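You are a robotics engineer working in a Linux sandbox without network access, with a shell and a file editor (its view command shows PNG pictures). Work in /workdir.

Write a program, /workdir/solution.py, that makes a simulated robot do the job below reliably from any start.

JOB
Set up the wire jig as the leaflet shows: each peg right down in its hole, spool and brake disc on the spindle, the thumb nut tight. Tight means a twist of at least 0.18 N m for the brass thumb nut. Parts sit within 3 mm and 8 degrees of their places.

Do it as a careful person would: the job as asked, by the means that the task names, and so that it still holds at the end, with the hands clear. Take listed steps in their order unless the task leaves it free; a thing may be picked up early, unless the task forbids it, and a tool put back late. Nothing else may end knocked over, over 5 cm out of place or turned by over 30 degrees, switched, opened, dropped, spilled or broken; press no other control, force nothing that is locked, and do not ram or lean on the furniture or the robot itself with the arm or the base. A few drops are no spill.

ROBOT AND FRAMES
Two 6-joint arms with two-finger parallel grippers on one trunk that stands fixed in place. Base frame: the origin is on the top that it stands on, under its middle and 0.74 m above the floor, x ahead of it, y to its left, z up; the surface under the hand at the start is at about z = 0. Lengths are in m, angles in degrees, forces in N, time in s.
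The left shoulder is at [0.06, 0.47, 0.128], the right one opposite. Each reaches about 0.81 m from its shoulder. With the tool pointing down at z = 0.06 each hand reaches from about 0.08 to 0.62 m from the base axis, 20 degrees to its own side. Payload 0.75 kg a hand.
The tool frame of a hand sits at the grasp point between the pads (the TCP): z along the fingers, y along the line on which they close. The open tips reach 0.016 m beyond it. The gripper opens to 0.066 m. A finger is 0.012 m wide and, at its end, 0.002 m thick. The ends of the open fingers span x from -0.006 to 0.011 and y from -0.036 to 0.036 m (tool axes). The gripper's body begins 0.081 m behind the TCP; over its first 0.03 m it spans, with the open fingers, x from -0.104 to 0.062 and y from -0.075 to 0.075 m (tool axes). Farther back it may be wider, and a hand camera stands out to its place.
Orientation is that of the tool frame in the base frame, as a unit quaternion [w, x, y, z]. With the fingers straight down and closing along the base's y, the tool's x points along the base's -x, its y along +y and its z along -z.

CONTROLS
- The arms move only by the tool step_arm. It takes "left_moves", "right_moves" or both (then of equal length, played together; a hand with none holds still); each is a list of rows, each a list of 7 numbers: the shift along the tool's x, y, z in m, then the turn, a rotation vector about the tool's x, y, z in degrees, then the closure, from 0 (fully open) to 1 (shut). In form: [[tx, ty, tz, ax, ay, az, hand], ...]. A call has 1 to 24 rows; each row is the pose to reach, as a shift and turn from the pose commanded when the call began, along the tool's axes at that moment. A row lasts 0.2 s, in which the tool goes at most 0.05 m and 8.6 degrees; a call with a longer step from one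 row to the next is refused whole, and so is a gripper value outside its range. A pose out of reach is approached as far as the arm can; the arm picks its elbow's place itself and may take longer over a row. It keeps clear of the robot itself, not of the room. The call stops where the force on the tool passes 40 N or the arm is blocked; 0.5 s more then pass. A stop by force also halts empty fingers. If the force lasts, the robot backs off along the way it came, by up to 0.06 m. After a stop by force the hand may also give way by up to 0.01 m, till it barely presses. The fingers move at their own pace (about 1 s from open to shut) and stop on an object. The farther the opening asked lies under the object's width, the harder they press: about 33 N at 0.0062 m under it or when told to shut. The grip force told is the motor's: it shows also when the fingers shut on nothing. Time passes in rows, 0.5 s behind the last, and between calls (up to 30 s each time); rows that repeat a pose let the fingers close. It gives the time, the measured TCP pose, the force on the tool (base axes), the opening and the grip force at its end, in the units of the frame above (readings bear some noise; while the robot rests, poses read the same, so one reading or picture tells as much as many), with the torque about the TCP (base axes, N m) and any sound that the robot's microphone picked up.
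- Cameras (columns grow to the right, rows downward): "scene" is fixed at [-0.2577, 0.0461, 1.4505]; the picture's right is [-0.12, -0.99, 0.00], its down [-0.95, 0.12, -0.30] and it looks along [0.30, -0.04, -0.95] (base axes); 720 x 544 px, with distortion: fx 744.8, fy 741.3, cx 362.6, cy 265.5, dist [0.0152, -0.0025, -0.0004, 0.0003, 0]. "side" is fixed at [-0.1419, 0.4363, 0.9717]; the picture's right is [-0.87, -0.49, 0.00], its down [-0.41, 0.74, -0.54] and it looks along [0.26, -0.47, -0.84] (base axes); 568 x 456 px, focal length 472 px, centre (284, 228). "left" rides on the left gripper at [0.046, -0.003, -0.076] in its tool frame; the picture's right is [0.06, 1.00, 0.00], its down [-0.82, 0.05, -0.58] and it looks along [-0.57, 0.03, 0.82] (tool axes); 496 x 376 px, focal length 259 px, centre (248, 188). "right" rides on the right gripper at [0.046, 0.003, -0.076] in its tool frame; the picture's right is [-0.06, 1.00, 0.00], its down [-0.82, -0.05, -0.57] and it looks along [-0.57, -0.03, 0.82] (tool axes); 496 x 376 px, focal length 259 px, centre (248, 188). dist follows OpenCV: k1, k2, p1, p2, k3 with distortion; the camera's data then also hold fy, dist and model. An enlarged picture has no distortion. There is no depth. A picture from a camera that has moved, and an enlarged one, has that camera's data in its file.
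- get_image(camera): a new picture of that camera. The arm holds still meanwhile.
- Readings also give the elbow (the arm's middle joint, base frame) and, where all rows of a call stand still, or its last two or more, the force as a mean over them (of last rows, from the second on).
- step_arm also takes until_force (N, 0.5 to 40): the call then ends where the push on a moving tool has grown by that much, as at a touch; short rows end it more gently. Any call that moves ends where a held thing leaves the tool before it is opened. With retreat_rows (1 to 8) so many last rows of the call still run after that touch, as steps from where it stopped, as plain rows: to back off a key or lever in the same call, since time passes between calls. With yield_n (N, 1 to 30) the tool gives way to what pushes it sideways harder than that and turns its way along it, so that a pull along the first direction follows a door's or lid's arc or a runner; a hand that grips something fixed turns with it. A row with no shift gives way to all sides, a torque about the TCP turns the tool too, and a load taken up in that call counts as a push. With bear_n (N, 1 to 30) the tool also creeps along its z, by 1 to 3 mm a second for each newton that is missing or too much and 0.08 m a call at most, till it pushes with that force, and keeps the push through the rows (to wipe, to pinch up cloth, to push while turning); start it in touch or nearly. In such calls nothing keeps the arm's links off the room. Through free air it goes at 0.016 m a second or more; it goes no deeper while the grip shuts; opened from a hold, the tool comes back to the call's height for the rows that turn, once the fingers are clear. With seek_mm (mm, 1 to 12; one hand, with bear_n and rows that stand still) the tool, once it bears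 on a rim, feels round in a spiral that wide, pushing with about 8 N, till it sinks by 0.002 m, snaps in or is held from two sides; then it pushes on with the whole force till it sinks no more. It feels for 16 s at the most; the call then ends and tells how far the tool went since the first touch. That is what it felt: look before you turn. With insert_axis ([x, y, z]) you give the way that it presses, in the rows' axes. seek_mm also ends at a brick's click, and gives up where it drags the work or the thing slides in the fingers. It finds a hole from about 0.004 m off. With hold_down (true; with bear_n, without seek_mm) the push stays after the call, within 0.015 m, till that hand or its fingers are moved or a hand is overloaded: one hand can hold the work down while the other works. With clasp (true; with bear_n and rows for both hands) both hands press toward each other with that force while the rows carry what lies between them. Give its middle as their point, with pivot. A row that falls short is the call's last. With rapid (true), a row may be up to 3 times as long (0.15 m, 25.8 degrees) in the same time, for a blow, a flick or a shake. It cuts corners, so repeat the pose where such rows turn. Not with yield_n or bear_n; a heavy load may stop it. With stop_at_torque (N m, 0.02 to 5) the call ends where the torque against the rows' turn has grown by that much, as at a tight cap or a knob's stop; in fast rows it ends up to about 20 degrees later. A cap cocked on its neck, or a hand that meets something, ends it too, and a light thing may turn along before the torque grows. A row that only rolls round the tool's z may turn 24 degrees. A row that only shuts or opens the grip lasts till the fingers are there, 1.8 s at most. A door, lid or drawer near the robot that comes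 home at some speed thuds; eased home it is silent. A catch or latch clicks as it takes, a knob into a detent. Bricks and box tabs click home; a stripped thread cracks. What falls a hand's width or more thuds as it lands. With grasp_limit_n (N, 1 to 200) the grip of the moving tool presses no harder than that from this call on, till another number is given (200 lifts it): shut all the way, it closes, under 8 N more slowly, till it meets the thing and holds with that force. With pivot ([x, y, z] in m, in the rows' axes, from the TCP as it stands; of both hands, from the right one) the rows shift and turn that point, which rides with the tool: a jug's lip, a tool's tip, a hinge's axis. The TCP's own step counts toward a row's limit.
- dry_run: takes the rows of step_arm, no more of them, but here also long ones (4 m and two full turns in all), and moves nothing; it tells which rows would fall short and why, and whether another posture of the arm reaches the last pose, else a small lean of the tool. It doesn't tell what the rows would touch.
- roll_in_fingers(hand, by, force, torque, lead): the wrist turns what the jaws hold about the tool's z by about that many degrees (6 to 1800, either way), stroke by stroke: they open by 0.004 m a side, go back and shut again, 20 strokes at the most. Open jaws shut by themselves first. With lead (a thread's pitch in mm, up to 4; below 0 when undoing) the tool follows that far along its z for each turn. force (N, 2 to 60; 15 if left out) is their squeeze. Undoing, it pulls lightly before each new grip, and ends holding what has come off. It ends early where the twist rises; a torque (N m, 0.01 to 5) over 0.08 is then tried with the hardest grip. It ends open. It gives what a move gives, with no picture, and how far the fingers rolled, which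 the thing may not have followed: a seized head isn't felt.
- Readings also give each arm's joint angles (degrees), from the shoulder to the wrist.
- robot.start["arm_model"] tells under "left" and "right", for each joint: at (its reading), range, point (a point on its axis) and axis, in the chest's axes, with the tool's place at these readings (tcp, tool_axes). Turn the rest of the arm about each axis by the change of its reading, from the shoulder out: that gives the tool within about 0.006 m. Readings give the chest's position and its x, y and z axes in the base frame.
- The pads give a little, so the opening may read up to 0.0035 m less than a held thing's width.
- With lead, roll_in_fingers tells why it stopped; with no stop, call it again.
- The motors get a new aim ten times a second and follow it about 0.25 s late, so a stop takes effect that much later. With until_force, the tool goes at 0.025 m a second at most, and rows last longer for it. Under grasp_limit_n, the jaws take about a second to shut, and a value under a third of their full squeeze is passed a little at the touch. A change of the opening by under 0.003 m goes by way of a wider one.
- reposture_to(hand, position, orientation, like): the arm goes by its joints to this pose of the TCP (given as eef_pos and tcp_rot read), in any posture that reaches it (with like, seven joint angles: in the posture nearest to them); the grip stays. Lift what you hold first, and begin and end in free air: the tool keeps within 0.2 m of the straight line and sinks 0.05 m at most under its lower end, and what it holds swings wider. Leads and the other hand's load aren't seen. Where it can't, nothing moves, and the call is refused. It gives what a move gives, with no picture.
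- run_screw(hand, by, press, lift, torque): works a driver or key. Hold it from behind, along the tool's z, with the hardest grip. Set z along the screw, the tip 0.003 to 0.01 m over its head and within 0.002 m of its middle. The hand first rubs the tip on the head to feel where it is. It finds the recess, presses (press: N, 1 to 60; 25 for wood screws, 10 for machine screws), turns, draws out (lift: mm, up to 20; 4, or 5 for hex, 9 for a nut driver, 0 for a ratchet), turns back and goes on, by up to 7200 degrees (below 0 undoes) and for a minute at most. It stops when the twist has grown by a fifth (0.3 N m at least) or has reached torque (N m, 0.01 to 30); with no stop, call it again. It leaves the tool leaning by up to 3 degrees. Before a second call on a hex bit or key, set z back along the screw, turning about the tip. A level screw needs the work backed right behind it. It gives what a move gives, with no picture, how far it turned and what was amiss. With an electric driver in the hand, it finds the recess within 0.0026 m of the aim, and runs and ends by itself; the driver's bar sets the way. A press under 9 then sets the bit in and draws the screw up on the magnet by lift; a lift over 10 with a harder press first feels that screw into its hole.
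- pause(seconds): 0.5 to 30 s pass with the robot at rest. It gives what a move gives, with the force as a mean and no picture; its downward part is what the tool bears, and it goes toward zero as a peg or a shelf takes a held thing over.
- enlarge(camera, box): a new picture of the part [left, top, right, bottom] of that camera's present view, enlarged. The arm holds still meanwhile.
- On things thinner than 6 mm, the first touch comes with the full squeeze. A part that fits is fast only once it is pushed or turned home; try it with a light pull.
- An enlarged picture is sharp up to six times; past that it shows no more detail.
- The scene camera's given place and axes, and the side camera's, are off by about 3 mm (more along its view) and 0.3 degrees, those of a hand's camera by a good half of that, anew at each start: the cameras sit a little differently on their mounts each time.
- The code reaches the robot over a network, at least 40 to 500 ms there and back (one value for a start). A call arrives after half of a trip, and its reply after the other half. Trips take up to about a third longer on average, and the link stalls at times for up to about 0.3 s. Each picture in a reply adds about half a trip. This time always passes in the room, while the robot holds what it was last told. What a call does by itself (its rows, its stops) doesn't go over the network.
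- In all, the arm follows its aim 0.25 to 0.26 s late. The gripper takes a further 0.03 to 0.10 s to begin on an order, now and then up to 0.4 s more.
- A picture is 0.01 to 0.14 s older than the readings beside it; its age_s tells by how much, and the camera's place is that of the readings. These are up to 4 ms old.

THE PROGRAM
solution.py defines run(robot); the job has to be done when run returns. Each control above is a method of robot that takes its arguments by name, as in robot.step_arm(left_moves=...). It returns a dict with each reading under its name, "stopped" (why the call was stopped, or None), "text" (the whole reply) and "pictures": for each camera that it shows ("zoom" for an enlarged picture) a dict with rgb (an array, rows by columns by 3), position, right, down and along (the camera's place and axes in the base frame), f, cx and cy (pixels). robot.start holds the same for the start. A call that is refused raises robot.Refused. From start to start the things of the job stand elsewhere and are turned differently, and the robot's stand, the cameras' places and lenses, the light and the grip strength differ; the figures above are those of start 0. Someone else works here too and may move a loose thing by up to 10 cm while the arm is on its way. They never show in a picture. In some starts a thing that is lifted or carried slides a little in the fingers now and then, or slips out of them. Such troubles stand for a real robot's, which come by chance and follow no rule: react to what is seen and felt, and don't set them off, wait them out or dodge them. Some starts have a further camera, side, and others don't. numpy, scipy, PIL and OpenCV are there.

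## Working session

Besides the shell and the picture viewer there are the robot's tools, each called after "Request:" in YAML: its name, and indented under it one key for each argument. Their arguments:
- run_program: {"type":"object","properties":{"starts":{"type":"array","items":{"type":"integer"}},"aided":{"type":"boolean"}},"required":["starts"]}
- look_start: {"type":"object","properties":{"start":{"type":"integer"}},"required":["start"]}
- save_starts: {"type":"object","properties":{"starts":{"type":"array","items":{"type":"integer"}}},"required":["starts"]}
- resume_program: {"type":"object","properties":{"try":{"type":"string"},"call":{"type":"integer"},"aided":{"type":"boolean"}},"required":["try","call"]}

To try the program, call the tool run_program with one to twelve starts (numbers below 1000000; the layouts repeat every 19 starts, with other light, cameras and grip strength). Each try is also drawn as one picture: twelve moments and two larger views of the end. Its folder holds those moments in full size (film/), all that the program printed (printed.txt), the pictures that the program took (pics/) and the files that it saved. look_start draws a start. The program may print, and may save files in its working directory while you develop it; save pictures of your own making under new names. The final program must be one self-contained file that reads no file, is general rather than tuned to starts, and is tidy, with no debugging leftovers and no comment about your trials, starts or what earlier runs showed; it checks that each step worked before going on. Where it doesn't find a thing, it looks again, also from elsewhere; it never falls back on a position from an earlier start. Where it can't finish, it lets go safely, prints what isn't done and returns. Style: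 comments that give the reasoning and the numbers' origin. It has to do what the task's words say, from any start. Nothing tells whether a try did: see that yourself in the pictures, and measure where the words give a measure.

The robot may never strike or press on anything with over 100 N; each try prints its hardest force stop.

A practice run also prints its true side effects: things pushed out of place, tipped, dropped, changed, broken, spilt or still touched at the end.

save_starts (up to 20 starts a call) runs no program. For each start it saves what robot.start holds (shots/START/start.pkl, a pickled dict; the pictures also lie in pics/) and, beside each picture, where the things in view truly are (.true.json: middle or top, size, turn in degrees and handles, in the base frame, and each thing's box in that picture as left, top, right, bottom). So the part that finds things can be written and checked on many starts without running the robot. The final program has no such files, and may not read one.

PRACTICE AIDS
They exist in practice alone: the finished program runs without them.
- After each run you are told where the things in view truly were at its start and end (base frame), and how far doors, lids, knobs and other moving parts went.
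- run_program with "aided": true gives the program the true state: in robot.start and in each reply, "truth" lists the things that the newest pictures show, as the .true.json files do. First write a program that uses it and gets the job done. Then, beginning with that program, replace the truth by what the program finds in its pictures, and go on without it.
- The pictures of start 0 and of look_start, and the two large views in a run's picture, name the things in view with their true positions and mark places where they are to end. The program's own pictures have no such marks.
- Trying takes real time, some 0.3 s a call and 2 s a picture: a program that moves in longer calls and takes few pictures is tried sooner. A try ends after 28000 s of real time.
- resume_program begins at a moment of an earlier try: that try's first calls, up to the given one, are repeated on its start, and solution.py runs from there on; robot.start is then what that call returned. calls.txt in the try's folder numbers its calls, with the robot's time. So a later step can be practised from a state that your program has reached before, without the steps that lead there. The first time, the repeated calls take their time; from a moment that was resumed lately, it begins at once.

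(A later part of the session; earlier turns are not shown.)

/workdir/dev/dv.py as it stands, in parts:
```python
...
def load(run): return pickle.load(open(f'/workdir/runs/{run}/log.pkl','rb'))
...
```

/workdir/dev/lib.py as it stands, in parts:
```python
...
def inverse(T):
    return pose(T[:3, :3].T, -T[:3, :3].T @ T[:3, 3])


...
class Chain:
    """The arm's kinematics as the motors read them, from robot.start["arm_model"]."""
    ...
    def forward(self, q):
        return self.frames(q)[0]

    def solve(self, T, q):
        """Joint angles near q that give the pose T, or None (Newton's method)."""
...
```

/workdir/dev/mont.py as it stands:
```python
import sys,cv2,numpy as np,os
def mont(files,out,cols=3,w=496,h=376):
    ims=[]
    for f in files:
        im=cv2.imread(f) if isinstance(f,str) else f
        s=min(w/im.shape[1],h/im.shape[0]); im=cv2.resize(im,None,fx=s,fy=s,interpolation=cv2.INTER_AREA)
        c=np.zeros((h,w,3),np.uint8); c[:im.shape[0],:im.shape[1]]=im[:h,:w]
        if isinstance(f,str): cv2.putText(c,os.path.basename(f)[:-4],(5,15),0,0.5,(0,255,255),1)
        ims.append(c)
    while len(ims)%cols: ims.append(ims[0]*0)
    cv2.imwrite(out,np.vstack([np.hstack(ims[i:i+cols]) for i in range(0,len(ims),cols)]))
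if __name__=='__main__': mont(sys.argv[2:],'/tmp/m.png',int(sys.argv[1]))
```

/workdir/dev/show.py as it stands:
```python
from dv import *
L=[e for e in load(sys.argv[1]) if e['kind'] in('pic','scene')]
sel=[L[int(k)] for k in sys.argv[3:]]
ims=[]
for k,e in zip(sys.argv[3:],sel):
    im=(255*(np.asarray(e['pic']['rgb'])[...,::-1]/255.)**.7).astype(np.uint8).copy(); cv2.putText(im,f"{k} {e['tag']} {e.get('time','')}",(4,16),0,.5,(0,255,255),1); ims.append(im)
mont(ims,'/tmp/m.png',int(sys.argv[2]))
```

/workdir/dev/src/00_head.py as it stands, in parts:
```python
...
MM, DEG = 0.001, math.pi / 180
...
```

```bash
cd /workdir; grep -v "^sight\|^block" runs/014_start0/printed.txt | awk '/== white peg 0/{c++} c>=2' | cut -c1-170 | head -150
```

```text
== white peg 0 270.80
identify white peg [0.62 0.43] [ 2.25 -1.82  0.  ]
plan left white peg 0.05 -0.00
identify white peg [0.61 0.47] [-0.27  0.86  0.  ]
at grasp [0.81 0.55 0.24]
hold 0.53 [ 0.41  0.1  -0.11] 0.19 10.40
dab 0 [0. 0.] [-0.96 -1.   -1.15] [-0.3, -5.1, 13.8]
dab 1 [0. 0.] [ 0.49 -0.89 -1.11] [0.9, -7.9, 8.8]
dab 2 [0.   0.25] [ 0.16  0.16 -5.42] [0.5, -2.5, 2.9]
push [-0.42 -0.31 -0.32] [1.3, -7.4, 10.3]
hold 0.70 [ 0.13  0.03 -0.57] -0.16 10.70
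seated white peg 0.50 [-0.05  0.5   0.79] True 309.90
== white peg 0 309.90
identify white peg [0.63 0.49] [ 2.07 -1.66  0.  ]
plan left white peg 0.02 -0.00
identify white peg [0.55 0.38 0.17 0.21 0.   0.   0.   0.17 0.22 0.25 0.55] [ 0.08 -0.03  0.  ]
at grasp [ 0.11  0.05 -1.38]
hold 0.57 [ 0.42  0.17 -0.51] 0.32 10.70
dab 0 [0. 0.] [-0.4   0.62 -7.52] [0.8, -0.6, 3.1]
push [ 0.09 -0.86 -0.13] [0.8, -7.5, 7.5]
hold 0.58 [ 0.05 -0.05 -0.45] -0.02 10.70
seated white peg 0.58 [-0.08 -0.05 -0.1 ] True 348.10
== white peg 0 348.10
identify white peg [0.14 0.11 0.14 0.12 0.   0.15 0.19 0.09 0.   0.18 0.14] [ 7.   6.1 -3. ]
loose thu0.79(127,-256,1) spo0.79(21,-222,1) whi0.70(109,309,1) bra0.68(200,-269,1) spa0.49(514,-473,1) spa0.49(483,-553,1)
identify white peg [0.   0.   0.14 0.   0.15 0.   0.21 0.2  0.15 0.09 0.  ] [13.93  3.86 -3.  ]
loose thu0.79(127,-256,1) spo0.79(21,-222,1) bra0.68(200,-269,1) whi0.63(110,308,1) spa0.49(514,-473,1) spa0.49(483,-553,1)
identify white peg [0.3  0.18 0.18 0.   0.   0.   0.25 0.21 0.   0.   0.3 ] [-0.45  0.31  0.  ]
loose thu0.79(127,-256,1) spo0.79(21,-222,1) bra0.68(200,-269,1) spa0.49(514,-473,1) spa0.49(483,-553,1)
loose thu0.79(127,-256,1) spo0.79(21,-222,1) bra0.68(200,-269,1) whi0.65(182,-19,1) spa0.49(514,-473,1) spa0.49(483,-553,1)
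identify white peg [0.59 0.  ] [-0.19  0.51  0.  ]
plan right white peg 0.04 -0.00
identify white peg [0.43 0.36 0.2  0.13 0.12 0.16 0.12 0.   0.   0.18 0.43] [-0.01 -0.59  0.  ]
the white peg is no longer where it was
== white peg 1 426.80
identify white peg [0.64 0.  ] [ 0.03 -0.34  0.  ]
plan right white peg 0.04 -0.00
identify white peg [0.47 0.   0.17 0.15 0.23 0.09 0.17 0.   0.   0.12 0.47] [-0.02 -0.65  0.  ]
at grasp [-0.71 -0.41 -0.62]
hold 0.59 [0.05 0.25 0.1 ] 0.52 10.70
dab 0 [0. 0.] [ 0.74  0.55 -0.99] [-0.3, 0.2, 9.6]
dab 1 [-0.25  0.  ] [-0.03  0.34 -5.09] [0.2, 0.5, 3.3]
push [ 0.09 -0.09 -0.21] [0.5, 1.5, 8.2]
hold 0.50 [-0.2   0.06 -0.3 ] -0.40 10.70
seated white peg 0.35 [ 0.2  -0.22  2.34] True 493.90
seated white peg 0.55 [-0.12  0.22  0.5 ] True 497.40
== spool 0 426.80
identify spool [0.69] [ 0.4  -0.36  0.  ]
plan right spool 0.06 -0.00
identify spool [0.71] [0.32 0.2  0.  ]
at grasp [-0.26  0.43  0.69]
hold 0.70 [0.54 0.15 3.66] 3.64 53.60
dab 0 [0. 0.] [-0.87  0.38 -7.43] [0.0, 1.0, 1.9]
push [ 0.55 -0.11 -0.41] [1.4, -3.0, 12.9]
hold 0.53 [-0.06  0.08 -0.36] 3.32 53.60
seated spool 0.63 [-0.16  0.27  0.38] True 533.80
== brake disc 0 426.80
identify brake disc [0.6] [-0.31  0.85  0.  ]
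plan right brake disc 0.42 -0.00
identify brake disc [0.71] [-0.01  0.05  0.  ]
at grasp [-0.19 -0.72 -0.5 ]
hold 0.73 [ 0.36  0.19 -0.45] -0.30 34.00
dab 0 [0. 0.] [ 0.02 -0.12 -7.75] [0.2, 1.4, 3.6]
push [0.29 0.06 0.15] [2.1, 0.7, 12.1]
hold 0.64 [-0.17 -0.01 -0.17] -1.42 34.00
seated brake disc 0.62 [-0.69 -0.62  3.5 ] True 566.60
seated brake disc 0.40 [-0.12 -0.35  0.72] True 569.90
seated brake disc 0.55 [-0.61 -0.03  0.75] True 574.80
== thumb nut 0 426.80
identify thumb nut [0.75 0.54] [0.31 0.76 0.  ]
plan right thumb nut 0.04 -0.00
identify thumb nut [0.66 0.5 ] [-0.49 -0.77  0.  ]
at grasp [-0.48 -0.7   0.35]
hold 0.55 [ 0.56  0.31 -1.19] -0.01 26.30
dab 0 [0. 0.] [-0.27 -0.23 -6.86] [-1.2, -1.5, 7.3]
push [-0.23 -0.16  1.16] [-0.4, -3.9, 16.0]
hold 0.56 [ 0.91 -0.03 -1.14] 0.77 26.30
stroke False 9.30 [-0.12  0.1   1.1 ] 27.40 0.16 -157.06 157.94
twist -0.05 [-0.8, -1.5, 4.1]
stroke False 8.20 [-0.48 -0.84 -0.29] 27.00 0.10 -157.06 157.94
twist 0.02 [0.3, -0.7, 6.6]
stroke False 7.11 [-0.07  0.25  0.52] 27.40 0.09 -157.06 157.94
twist 0.01 [1.8, 1.6, 3.1]
stroke False 6.01 [0.27 0.27 1.11] 27.40 0.07 -157.06 157.94
twist 0.01 [-0.1, -1.6, 6.3]
stroke False 4.92 [ 0.   -0.08  1.  ] 27.40 0.14 -157.06 157.94
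twist -0.00 [-1.4, -1.8, 3.4]
stroke False 3.83 [-0.    0.01  0.64] 27.40 0.12 -157.06 157.94
twist 0.02 [0.6, -2.0, 0.8]
stroke False 2.73 [0.12 0.25 0.47] 27.40 0.12 -157.06 157.94
the right arm was stopped: stopped in row 17 (right hand): the held thing left the tool; the commanded pose is now the measured one
== thumb nut 1 426.80
loose thu0.69(234,73,0) thu0.57(152,74,0) thu0.36(342,543,0)
identify thumb nut [0.25 0.14 0.05 0.23 0.15 0.12 0.08 0.25 0.18 0.14] [11.46  8.48  0.  ]
identify thumb nut [0.21 0.11 0.08 0.2  0.12 0.12 0.12 0.21 0.1  0.16] [-9.63  9.25 -0.  ]
identify thumb nut [0.11 0.   0.   0.14 0.   0.11 0.   0.13 0.   0.  ] [ 1.74  1.24 -0.  ]
loose
loose
loose thu0.44(224,69,0) thu0.40(176,69,0)
identify thumb nut [0.18 0.15 0.06 0.19 0.11 0.14 0.07 0.17 0.11 0.13] [-1.24 10.11  0.  ]
identify thumb nut [0.2  0.09 0.04 0.21 0.15 0.17 0.1  0.18 0.11 0.16] [ 3.6  10.38  0.  ]
loose
loose
no thumb nut is to be found
== thumb nut 2 787.20
loose thu0.70(233,73,0) thu0.57(148,74,0)
identify thumb nut [0.2  0.14 0.06 0.21 0.16 0.13 0.06 0.21 0.16 0.15] [11.65  8.78 -0.  ]
identify thumb nut [0.18 0.12 0.08 0.18 0.11 0.11 0.1  0.19 0.09 0.17] [-12.13   9.15  -0.  ]
loose
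loose
loose thu0.45(157,69,0) thu0.45(230,68,0) thu0.44(188,68,0)
identify thumb nut [0.15 0.13 0.08 0.16 0.14 0.1  0.1  0.18 0.08 0.15] [ 1.25 -7.96  0.  ]
identify thumb nut [0.23 0.17 0.05 0.22 0.16 0.07 0.07 0.15 0.18 0.18] [12.44 13.7   0.  ]
identify thumb nut [0.15 0.   0.   0.17 0.14 0.22 0.15 0.21 0.14 0.14] [  6.44 -11.55   0.  ]
loose
loose
no thumb nut is to be found
== thumb nut 3 861.10
loose thu0.69(119,74,0) thu0.64(155,74,0) thu0.64(249,73,0)
identify thumb nut [0.23 0.15 0.16 0.2  0.13 0.21 0.   0.21 0.1  0.18] [-12.61   9.27   0.  ]
identify thumb nut [0.21 0.11 0.08 0.19 0.11 0.11 0.08 0.19 0.1  0.16] [-6.9   9.16  0.  ]
identify thumb nut [0.29 0.25 0.1  0.25 0.23 0.22 0.08 0.29 0.24 0.26] [ 5.86  9.13 -0.  ]
loose
loose
loose thu0.45(120,69,0) thu0.42(188,69,0) thu0.41(221,69,0) thu0.40(258,69,0)
identify thumb nut [0.17 0.14 0.17 0.19 0.12 0.17 0.   0.21 0.13 0.17] [ -9.99 -13.78   0.  ]
identify thumb nut [0.2  0.   0.1  0.2  0.16 0.11 0.   0.19 0.15 0.16] [ 2.35 10.37  0.  ]
identify thumb nut [0.21 0.13 0.06 0.19 0.   0.12 0.08 0.18 0.15 0.14] [4.84 9.82 0.  ]
identify thumb nut [0.27 0.19 0.08 0.29 0.23 0.23 0.17 0.29 0.19 0.24] [-2.05  9.65  0.  ]
loose
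loose
no thumb nut is to be found
== thumb nut 4 943.40
loose thu0.66(157,74,0) thu0.63(249,73,0) thu0.57(126,74,0)
identify thumb nut [0.2  0.14 0.11 0.18 0.08 0.11 0.12 0.19 0.1  0.16] [-7.93  8.85  0.  ]
identify thumb nut [0.34 0.22 0.11 0.29 0.24 0.22 0.07 0.32 0.22 0.28] [6.21 9.39 0.  ]
identify thumb nut [0.21 0.14 0.   0.19 0.1  0.16 0.11 0.18 0.08 0.2 ] [1.46 9.29 0.  ]
loose
loose
loose thu0.47(120,69,0) thu0.45(219,69,0) thu0.43(250,68,0) thu0.38(167,69,0) thu0.37(192,72,0)
identify thumb nut [0.18 0.13 0.17 0.18 0.2  0.   0.   0.2  0.2  0.17] [-8.48  3.37  0.  ]
identify thumb nut [0.21 0.15 0.06 0.2  0.16 0.16 0.07 0.22 0.15 0.15] [-0.22 12.95  0.  ]
identify thumb nut [0.32 0.25 0.08 0.3  0.21 0.21 0.12 0.34 0.18 0.25] [ 4.47 13.43  0.  ]
identify thumb nut [0.2  0.1  0.15 0.21 0.08 0.16 0.12 0.21 0.18 0.16] [10.2  10.04  0.  ]
loose thu0.37(192,72,0)
identify thumb nut [0.17 0.09 0.06 0.   0.16 0.07 0.07 0.19 0.08 0.14] [ 1.55 10.67  0.  ]
loose
no thumb nut is to be found
== thumb nut 5 1052.10
loose thu0.71(139,74,0) thu0.62(236,73,0) thu0.54(173,74,0) thu0.38(85,4,0)
```

```bash
cd /workdir/dev; python3 - <<'E'
from dv import *
for run,lo,hi in(('014_start0',345,440),('014_start3',296,400)):
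    L=[e for e in load(run) if e['kind'] in('pic','scene')]
    print([(k,e['tag'],e['time']) for k,e in enumerate(L) if e['kind']=='pic' and lo<e['time']<hi])
E
```

```text
[(62, 'verify', 348.1), (63, 'locate', 354.6), (73, 'locate', 378.5), (74, 'locate', 385.1), (75, 'locate', 385.1), (76, 'locate', 385.1), (77, 'locate', 385.1), (78, 'locate', 397.2), (79, 'locate', 403.9), (80, 'locate', 403.9), (81, 'locate', 403.9), (82, 'locate', 403.9), (83, 'locate', 416.1), (84, 'locate', 416.1), (85, 'locate', 416.1), (86, 'locate', 416.1), (87, 'calibrate', 431.5), (88, 'calibrate', 435.7)]
[(60, 'verify', 296.6), (61, 'locate', 300.0), (62, 'pick', 304.2), (63, 'thread', 317.5), (64, 'locate', 329.1), (65, 'pick', 336.9)]
```

```bash
cd /workdir/dev; python3 show.py 014_start0 3 63 78 56; cp /tmp/m.png /tmp/a.png; python3 show.py 014_start3 3 61 62 63 64 65 59; python3 -c "
import cv2,numpy as np; cv2.imwrite('/tmp/m.png',np.vstack([cv2.imread('/tmp/a.png'),cv2.imread('/tmp/m.png')]))"
```

```text
(no output)
```

View /tmp/m.png

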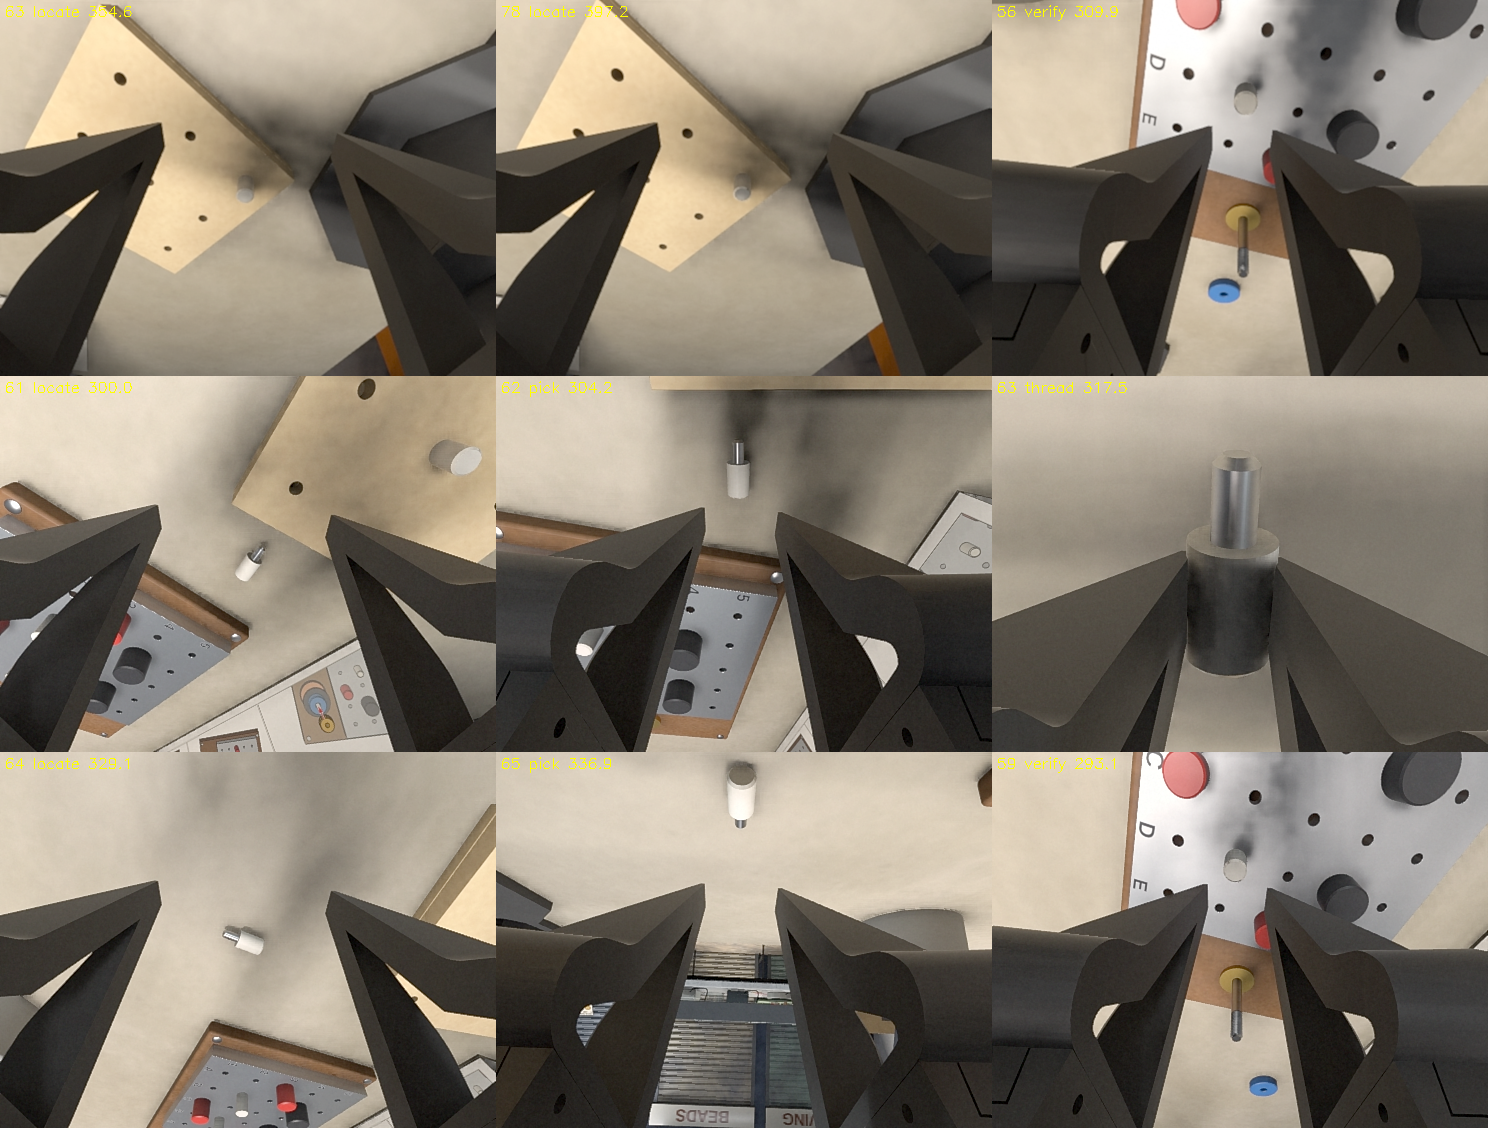

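```bash
cd /workdir/dev; cat > a22.py <<'E'
from dv import *
def rec(run,s,side):
    st=pickle.load(open(f'/workdir/shots/{s}/start.pkl','rb')); ch=Chain(st,side)
    M=[e for e in load(run) if e['kind']=='move' and e['side']==side]
    C=ch.forward(M[0]['aim0']); out=[]; prev=M[0]['aim0']
    for e in M:
        if e['r']['stopped']: break
        O=inverse(ch.forward(e['aim0'])); qs=[prev]
        for a in e['aims']: qs.append(ch.solve(C@O@ch.forward(a),a))
        C=C@O@ch.forward(e['aims'][-1]); prev=qs[-1]
        if any(x is None for x in qs): print('none'); break
        d=np.diff(qs,axis=0); way=np.zeros(6); run_=np.zeros(6)
        for x in d:
            m=np.abs(x)>.02*DEG; n=np.where(m,np.sign(x),way); run_=np.where(n==way,run_,0)+np.abs(x); way=n
        out.append((e['tag'],(prev-e['q'])/DEG,way,run_/DEG,np.abs(e['q']-e['before'])/DEG,e['q']/DEG,(prev-e['aims'][-1])/DEG,e['r'][side+'_contact_force'][2]))
    return out
for run,s,side in [('014_start0',0,'left'),('014_start0',0,'right'),('014_start3',3,'left')]:
    o=rec(run,s,side); print(run,side,len(o),'label drift',o[len(o)//2][6],o[-1][6])
    for j in range(6):
        t=''
        for w in (1,-1):
            x=np.array([r[1][j] for r in o if r[2][j]==w and r[3][j]>1.5 and r[4][j]>.5 and abs(r[7])<7])
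            t+=' %+d n=%3d mean %.2f sd %.2f |'%(w,len(x),x.mean() if len(x) else 0,x.std() if len(x) else 0)
        print('  J',j+1,t)
E
python3 a22.py
```

```text
014_start0 left 230 label drift [ 0.12 -0.33 -0.08  0.14 -0.08  0.28] [-0.32 -0.42  0.81  0.41 -0.55 -0.14]
  J 1  +1 n= 43 mean 0.33 sd 0.29 | -1 n= 48 mean -0.19 sd 0.36 |
  J 2  +1 n= 70 mean -0.15 sd 0.41 | -1 n= 67 mean -1.15 sd 0.52 |
  J 3  +1 n= 66 mean 0.46 sd 0.29 | -1 n= 88 mean -0.52 sd 0.53 |
  J 4  +1 n= 16 mean 0.17 sd 0.19 | -1 n=  9 mean -0.22 sd 0.17 |
  J 5  +1 n= 75 mean -0.30 sd 0.38 | -1 n= 78 mean -0.52 sd 0.34 |
  J 6  +1 n= 31 mean 0.42 sd 0.39 | -1 n= 34 mean -0.09 sd 0.35 |
014_start0 right 136 label drift [ 0.52  0.2  -0.53  0.39  0.27  0.42] [ 0.11 -0.22 -0.46  0.32  0.3   0.05]
  J 1  +1 n=  6 mean 0.55 sd 0.26 | -1 n=  9 mean -0.00 sd 0.14 |
  J 2  +1 n= 21 mean -0.25 sd 0.19 | -1 n= 23 mean -1.35 sd 0.43 |
  J 3  +1 n= 24 mean 0.08 sd 0.31 | -1 n= 25 mean -0.91 sd 0.34 |
  J 4  +1 n=  2 mean 0.66 sd 0.14 | -1 n=  3 mean 0.32 sd 0.15 |
  J 5  +1 n= 24 mean 0.17 sd 0.21 | -1 n= 28 mean -0.24 sd 0.26 |
  J 6  +1 n= 13 mean 0.48 sd 0.35 | -1 n= 16 mean -0.30 sd 0.25 |
014_start3 left 164 label drift [-0.   -0.08 -0.09 -0.04 -0.11 -0.01] [ -43.13   -3.36   -4.67 -100.43 -122.28  -81.81]
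  J 1  +1 n= 14 mean 1.62 sd 5.12 | -1 n= 14 mean 1.96 sd 8.65 |
  J 2  +1 n= 37 mean -2.12 sd 10.85 | -1 n= 44 mean -3.54 sd 9.45 |
  J 3  +1 n= 49 mean 3.68 sd 14.12 | -1 n= 50 mean 1.35 sd 12.52 |
  J 4  +1 n=  3 mean 0.38 sd 0.11 | -1 n= 10 mean -53.22 sd 66.17 |
  J 5  +1 n= 46 mean -0.08 sd 0.29 | -1 n= 57 mean -6.12 sd 25.09 |
  J 6  +1 n= 12 mean 0.41 sd 0.18 | -1 n= 21 mean -16.35 sd 43.48 |
```

```bash
cd /workdir/dev; python3 - <<'E'
from dv import *
M=[e for e in load('014_start3') if e['kind']=='move']
for e in M[-12:]: print(e['tag'],len(e['aims']),e['q']/DEG,e['aims'][-1]/DEG,e['r']['left_joint angles'],e['T'][:3,3]*1e3,e['r']['stopped'])
for e in M[-3:]:
    for a in e['aims']: print('   ',a/DEG)
E
```

```text
thread 3 [ 69.21  -0.42 122.26  -3.25  58.43  67.67] [ 69.53  -1.36 121.65  -3.08  58.67  67.46] [69.2, -0.4, 0.0, 122.2, -3.2, 58.5, 67.7] [181.37 180.9   71.69] None
locate 12 [ 70.31 -10.8  132.66  -2.24  59.25   0.09] [ 70.76 -11.65 132.75  -1.95  59.49   0.01] [70.3, -10.8, 0.0, 132.6, -2.2, 59.3, 0.1] [152.59 231.99  76.64] None
pick 24 [  51.23   16.01  109.93   25.64   83.55 -137.45] [  50.7    15.58  109.9    26.02   83.72 -138.36] [51.3, 16.0, 0.0, 109.9, 25.6, 83.6, -137.3] [182.73 181.12  68.54] None
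pick 1 [  50.47   17.13  109.01   26.72   84.72 -143.31] [  49.9    16.69  108.97   27.18   84.73 -144.11] [50.5, 17.2, 0.0, 108.9, 26.8, 84.8, -143.3] [185.01 179.18  68.7 ] None
pick 24 [  66.65   27.01   94.8     1.41   99.05 -174.92] [  86.62   18.85  109.72  -29.84   83.11 -215.21] [66.7, 27.0, 0.0, 94.7, 1.3, 99.1, -174.9] [180.63 178.4   59.06] None
pick 9 [  67.     27.15   94.62    1.01   99.16 -174.93] [  94.48    5.97  132.16  -52.39   57.65 -233.26] [67.0, 27.2, 0.0, 94.6, 1.0, 99.2, -175.0] [180.3  177.87  58.82] None
pick 24 [  63.93   33.72   84.02    6.15  108.42 -174.92] [  90.44   15.13  116.66  -36.99   75.58 -221.39] [63.9, 33.8, 0.0, 83.9, 6.1, 108.6, -174.9] [191.91 155.56  67.83] None
pick 6 [  64.34   33.79   83.93    5.71  108.47 -175.13] [  94.53    5.92  132.21  -52.44   57.6  -233.26] [64.4, 33.8, 0.0, 83.9, 5.7, 108.6, -175.1] [190.97 155.11  67.58] None
pick 24 [  60.8    41.4    71.88   12.3   118.62 -175.23] [  88.63   18.1   111.25  -34.06   80.49 -222.56] [60.8, 41.4, 0.0, 71.9, 12.3, 118.7, -175.2] [207.06 132.99  76.53] None
pick 7 [  60.9    41.41   71.82   12.18  118.61 -175.24] [  94.58    5.87  132.26  -52.49   57.55 -233.26] [60.9, 41.4, 0.0, 71.8, 12.2, 118.7, -175.2] [206.86 132.7   76.52] None
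pick 24 [  51.18   48.01   63.97   30.79  125.38 -161.57] [  86.14   21.51  104.91  -30.82   86.05 -225.14] [51.2, 48.0, 0.0, 63.9, 30.8, 125.4, -161.5] [238.57 118.18  88.58] None
pick 8 [  52.29   48.09   63.82   28.7   125.36 -164.71] [  94.63    5.82  132.31  -52.51   57.51 -233.26] [52.3, 48.1, 0.0, 63.8, 28.6, 125.4, -164.7] [235.25 118.54  85.36] None
    [  89.81   16.45  114.15  -36.39   77.44 -224.43]
    [  90.91   14.77  117.11  -38.78   74.3  -226.18]
    [  91.91   13.04  120.11  -41.26   71.09 -227.82]
    [  92.8    11.28  123.14  -43.84   67.8  -229.34]
    [  93.55    9.49  126.18  -46.55   64.45 -230.76]
    [  94.16    7.69  129.23  -49.43   61.04 -232.07]
    [  94.58    5.87  132.26  -52.49   57.55 -233.26]
    [  79.24   21.83  104.34  -22.84   85.92 -206.83]
    [  77.2    24.09  100.37  -18.91   90.06 -203.44]
    [  75.15   26.36   96.4   -14.97   94.19 -200.05]
    [  73.11   28.63   92.42  -11.04   98.32 -196.67]
    [  71.07   30.89   88.45   -7.1   102.45 -193.28]
    [  69.03   33.16   84.48   -3.17  106.58 -189.89]
    [  66.99   35.43   80.5     0.77  110.71 -186.51]
    [  64.94   37.69   76.53    4.7   114.84 -183.12]
    [  62.9    39.96   72.56    8.64  118.97 -179.73]
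    [  64.45   39.69   73.      5.49  117.88 -183.82]
    [  66.01   39.23   73.76    2.36  117.24 -187.85]
    [  67.59   38.61   74.84   -0.7   116.27 -191.79]
    [  69.18   37.81   76.22   -3.69  114.97 -195.6 ]
    [  70.77   36.87   77.87   -6.58  113.36 -199.24]
    [  72.37   35.78   79.78   -9.36  111.48 -202.71]
    [  73.96   34.56   81.93  -12.03  109.35 -205.98]
    [  75.55   33.22   84.28  -14.6   106.99 -209.05]
    [  77.13   31.78   86.82  -17.08  104.43 -211.92]
    [  78.69   30.25   89.53  -19.47  101.69 -214.59]
    [  80.24   28.63   92.39  -21.8    98.8  -217.07]
    [  81.77   26.93   95.37  -24.07   95.77 -219.35]
    [  83.26   25.18   98.46  -26.32   92.62 -221.46]
    [  84.72   23.37  101.64  -28.56   89.38 -223.38]
    [  86.14   21.51  104.91  -30.82   86.05 -225.14]
    [  87.5    19.61  108.23  -33.11   82.64 -226.74]
    [  88.81   17.68  111.61  -35.46   79.17 -228.17]
    [  90.04   15.73  115.03  -37.9    75.66 -229.45]
    [  91.2    13.76  118.48  -40.45   72.09 -230.56]
    [  92.25   11.77  121.94  -43.15   68.49 -231.51]
    [  93.19    9.78  125.41  -46.03   64.86 -232.28]
    [  93.99    7.8   128.87  -49.13   61.2  -232.87]
    [  94.63    5.82  132.31  -52.51   57.51 -233.26]
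```

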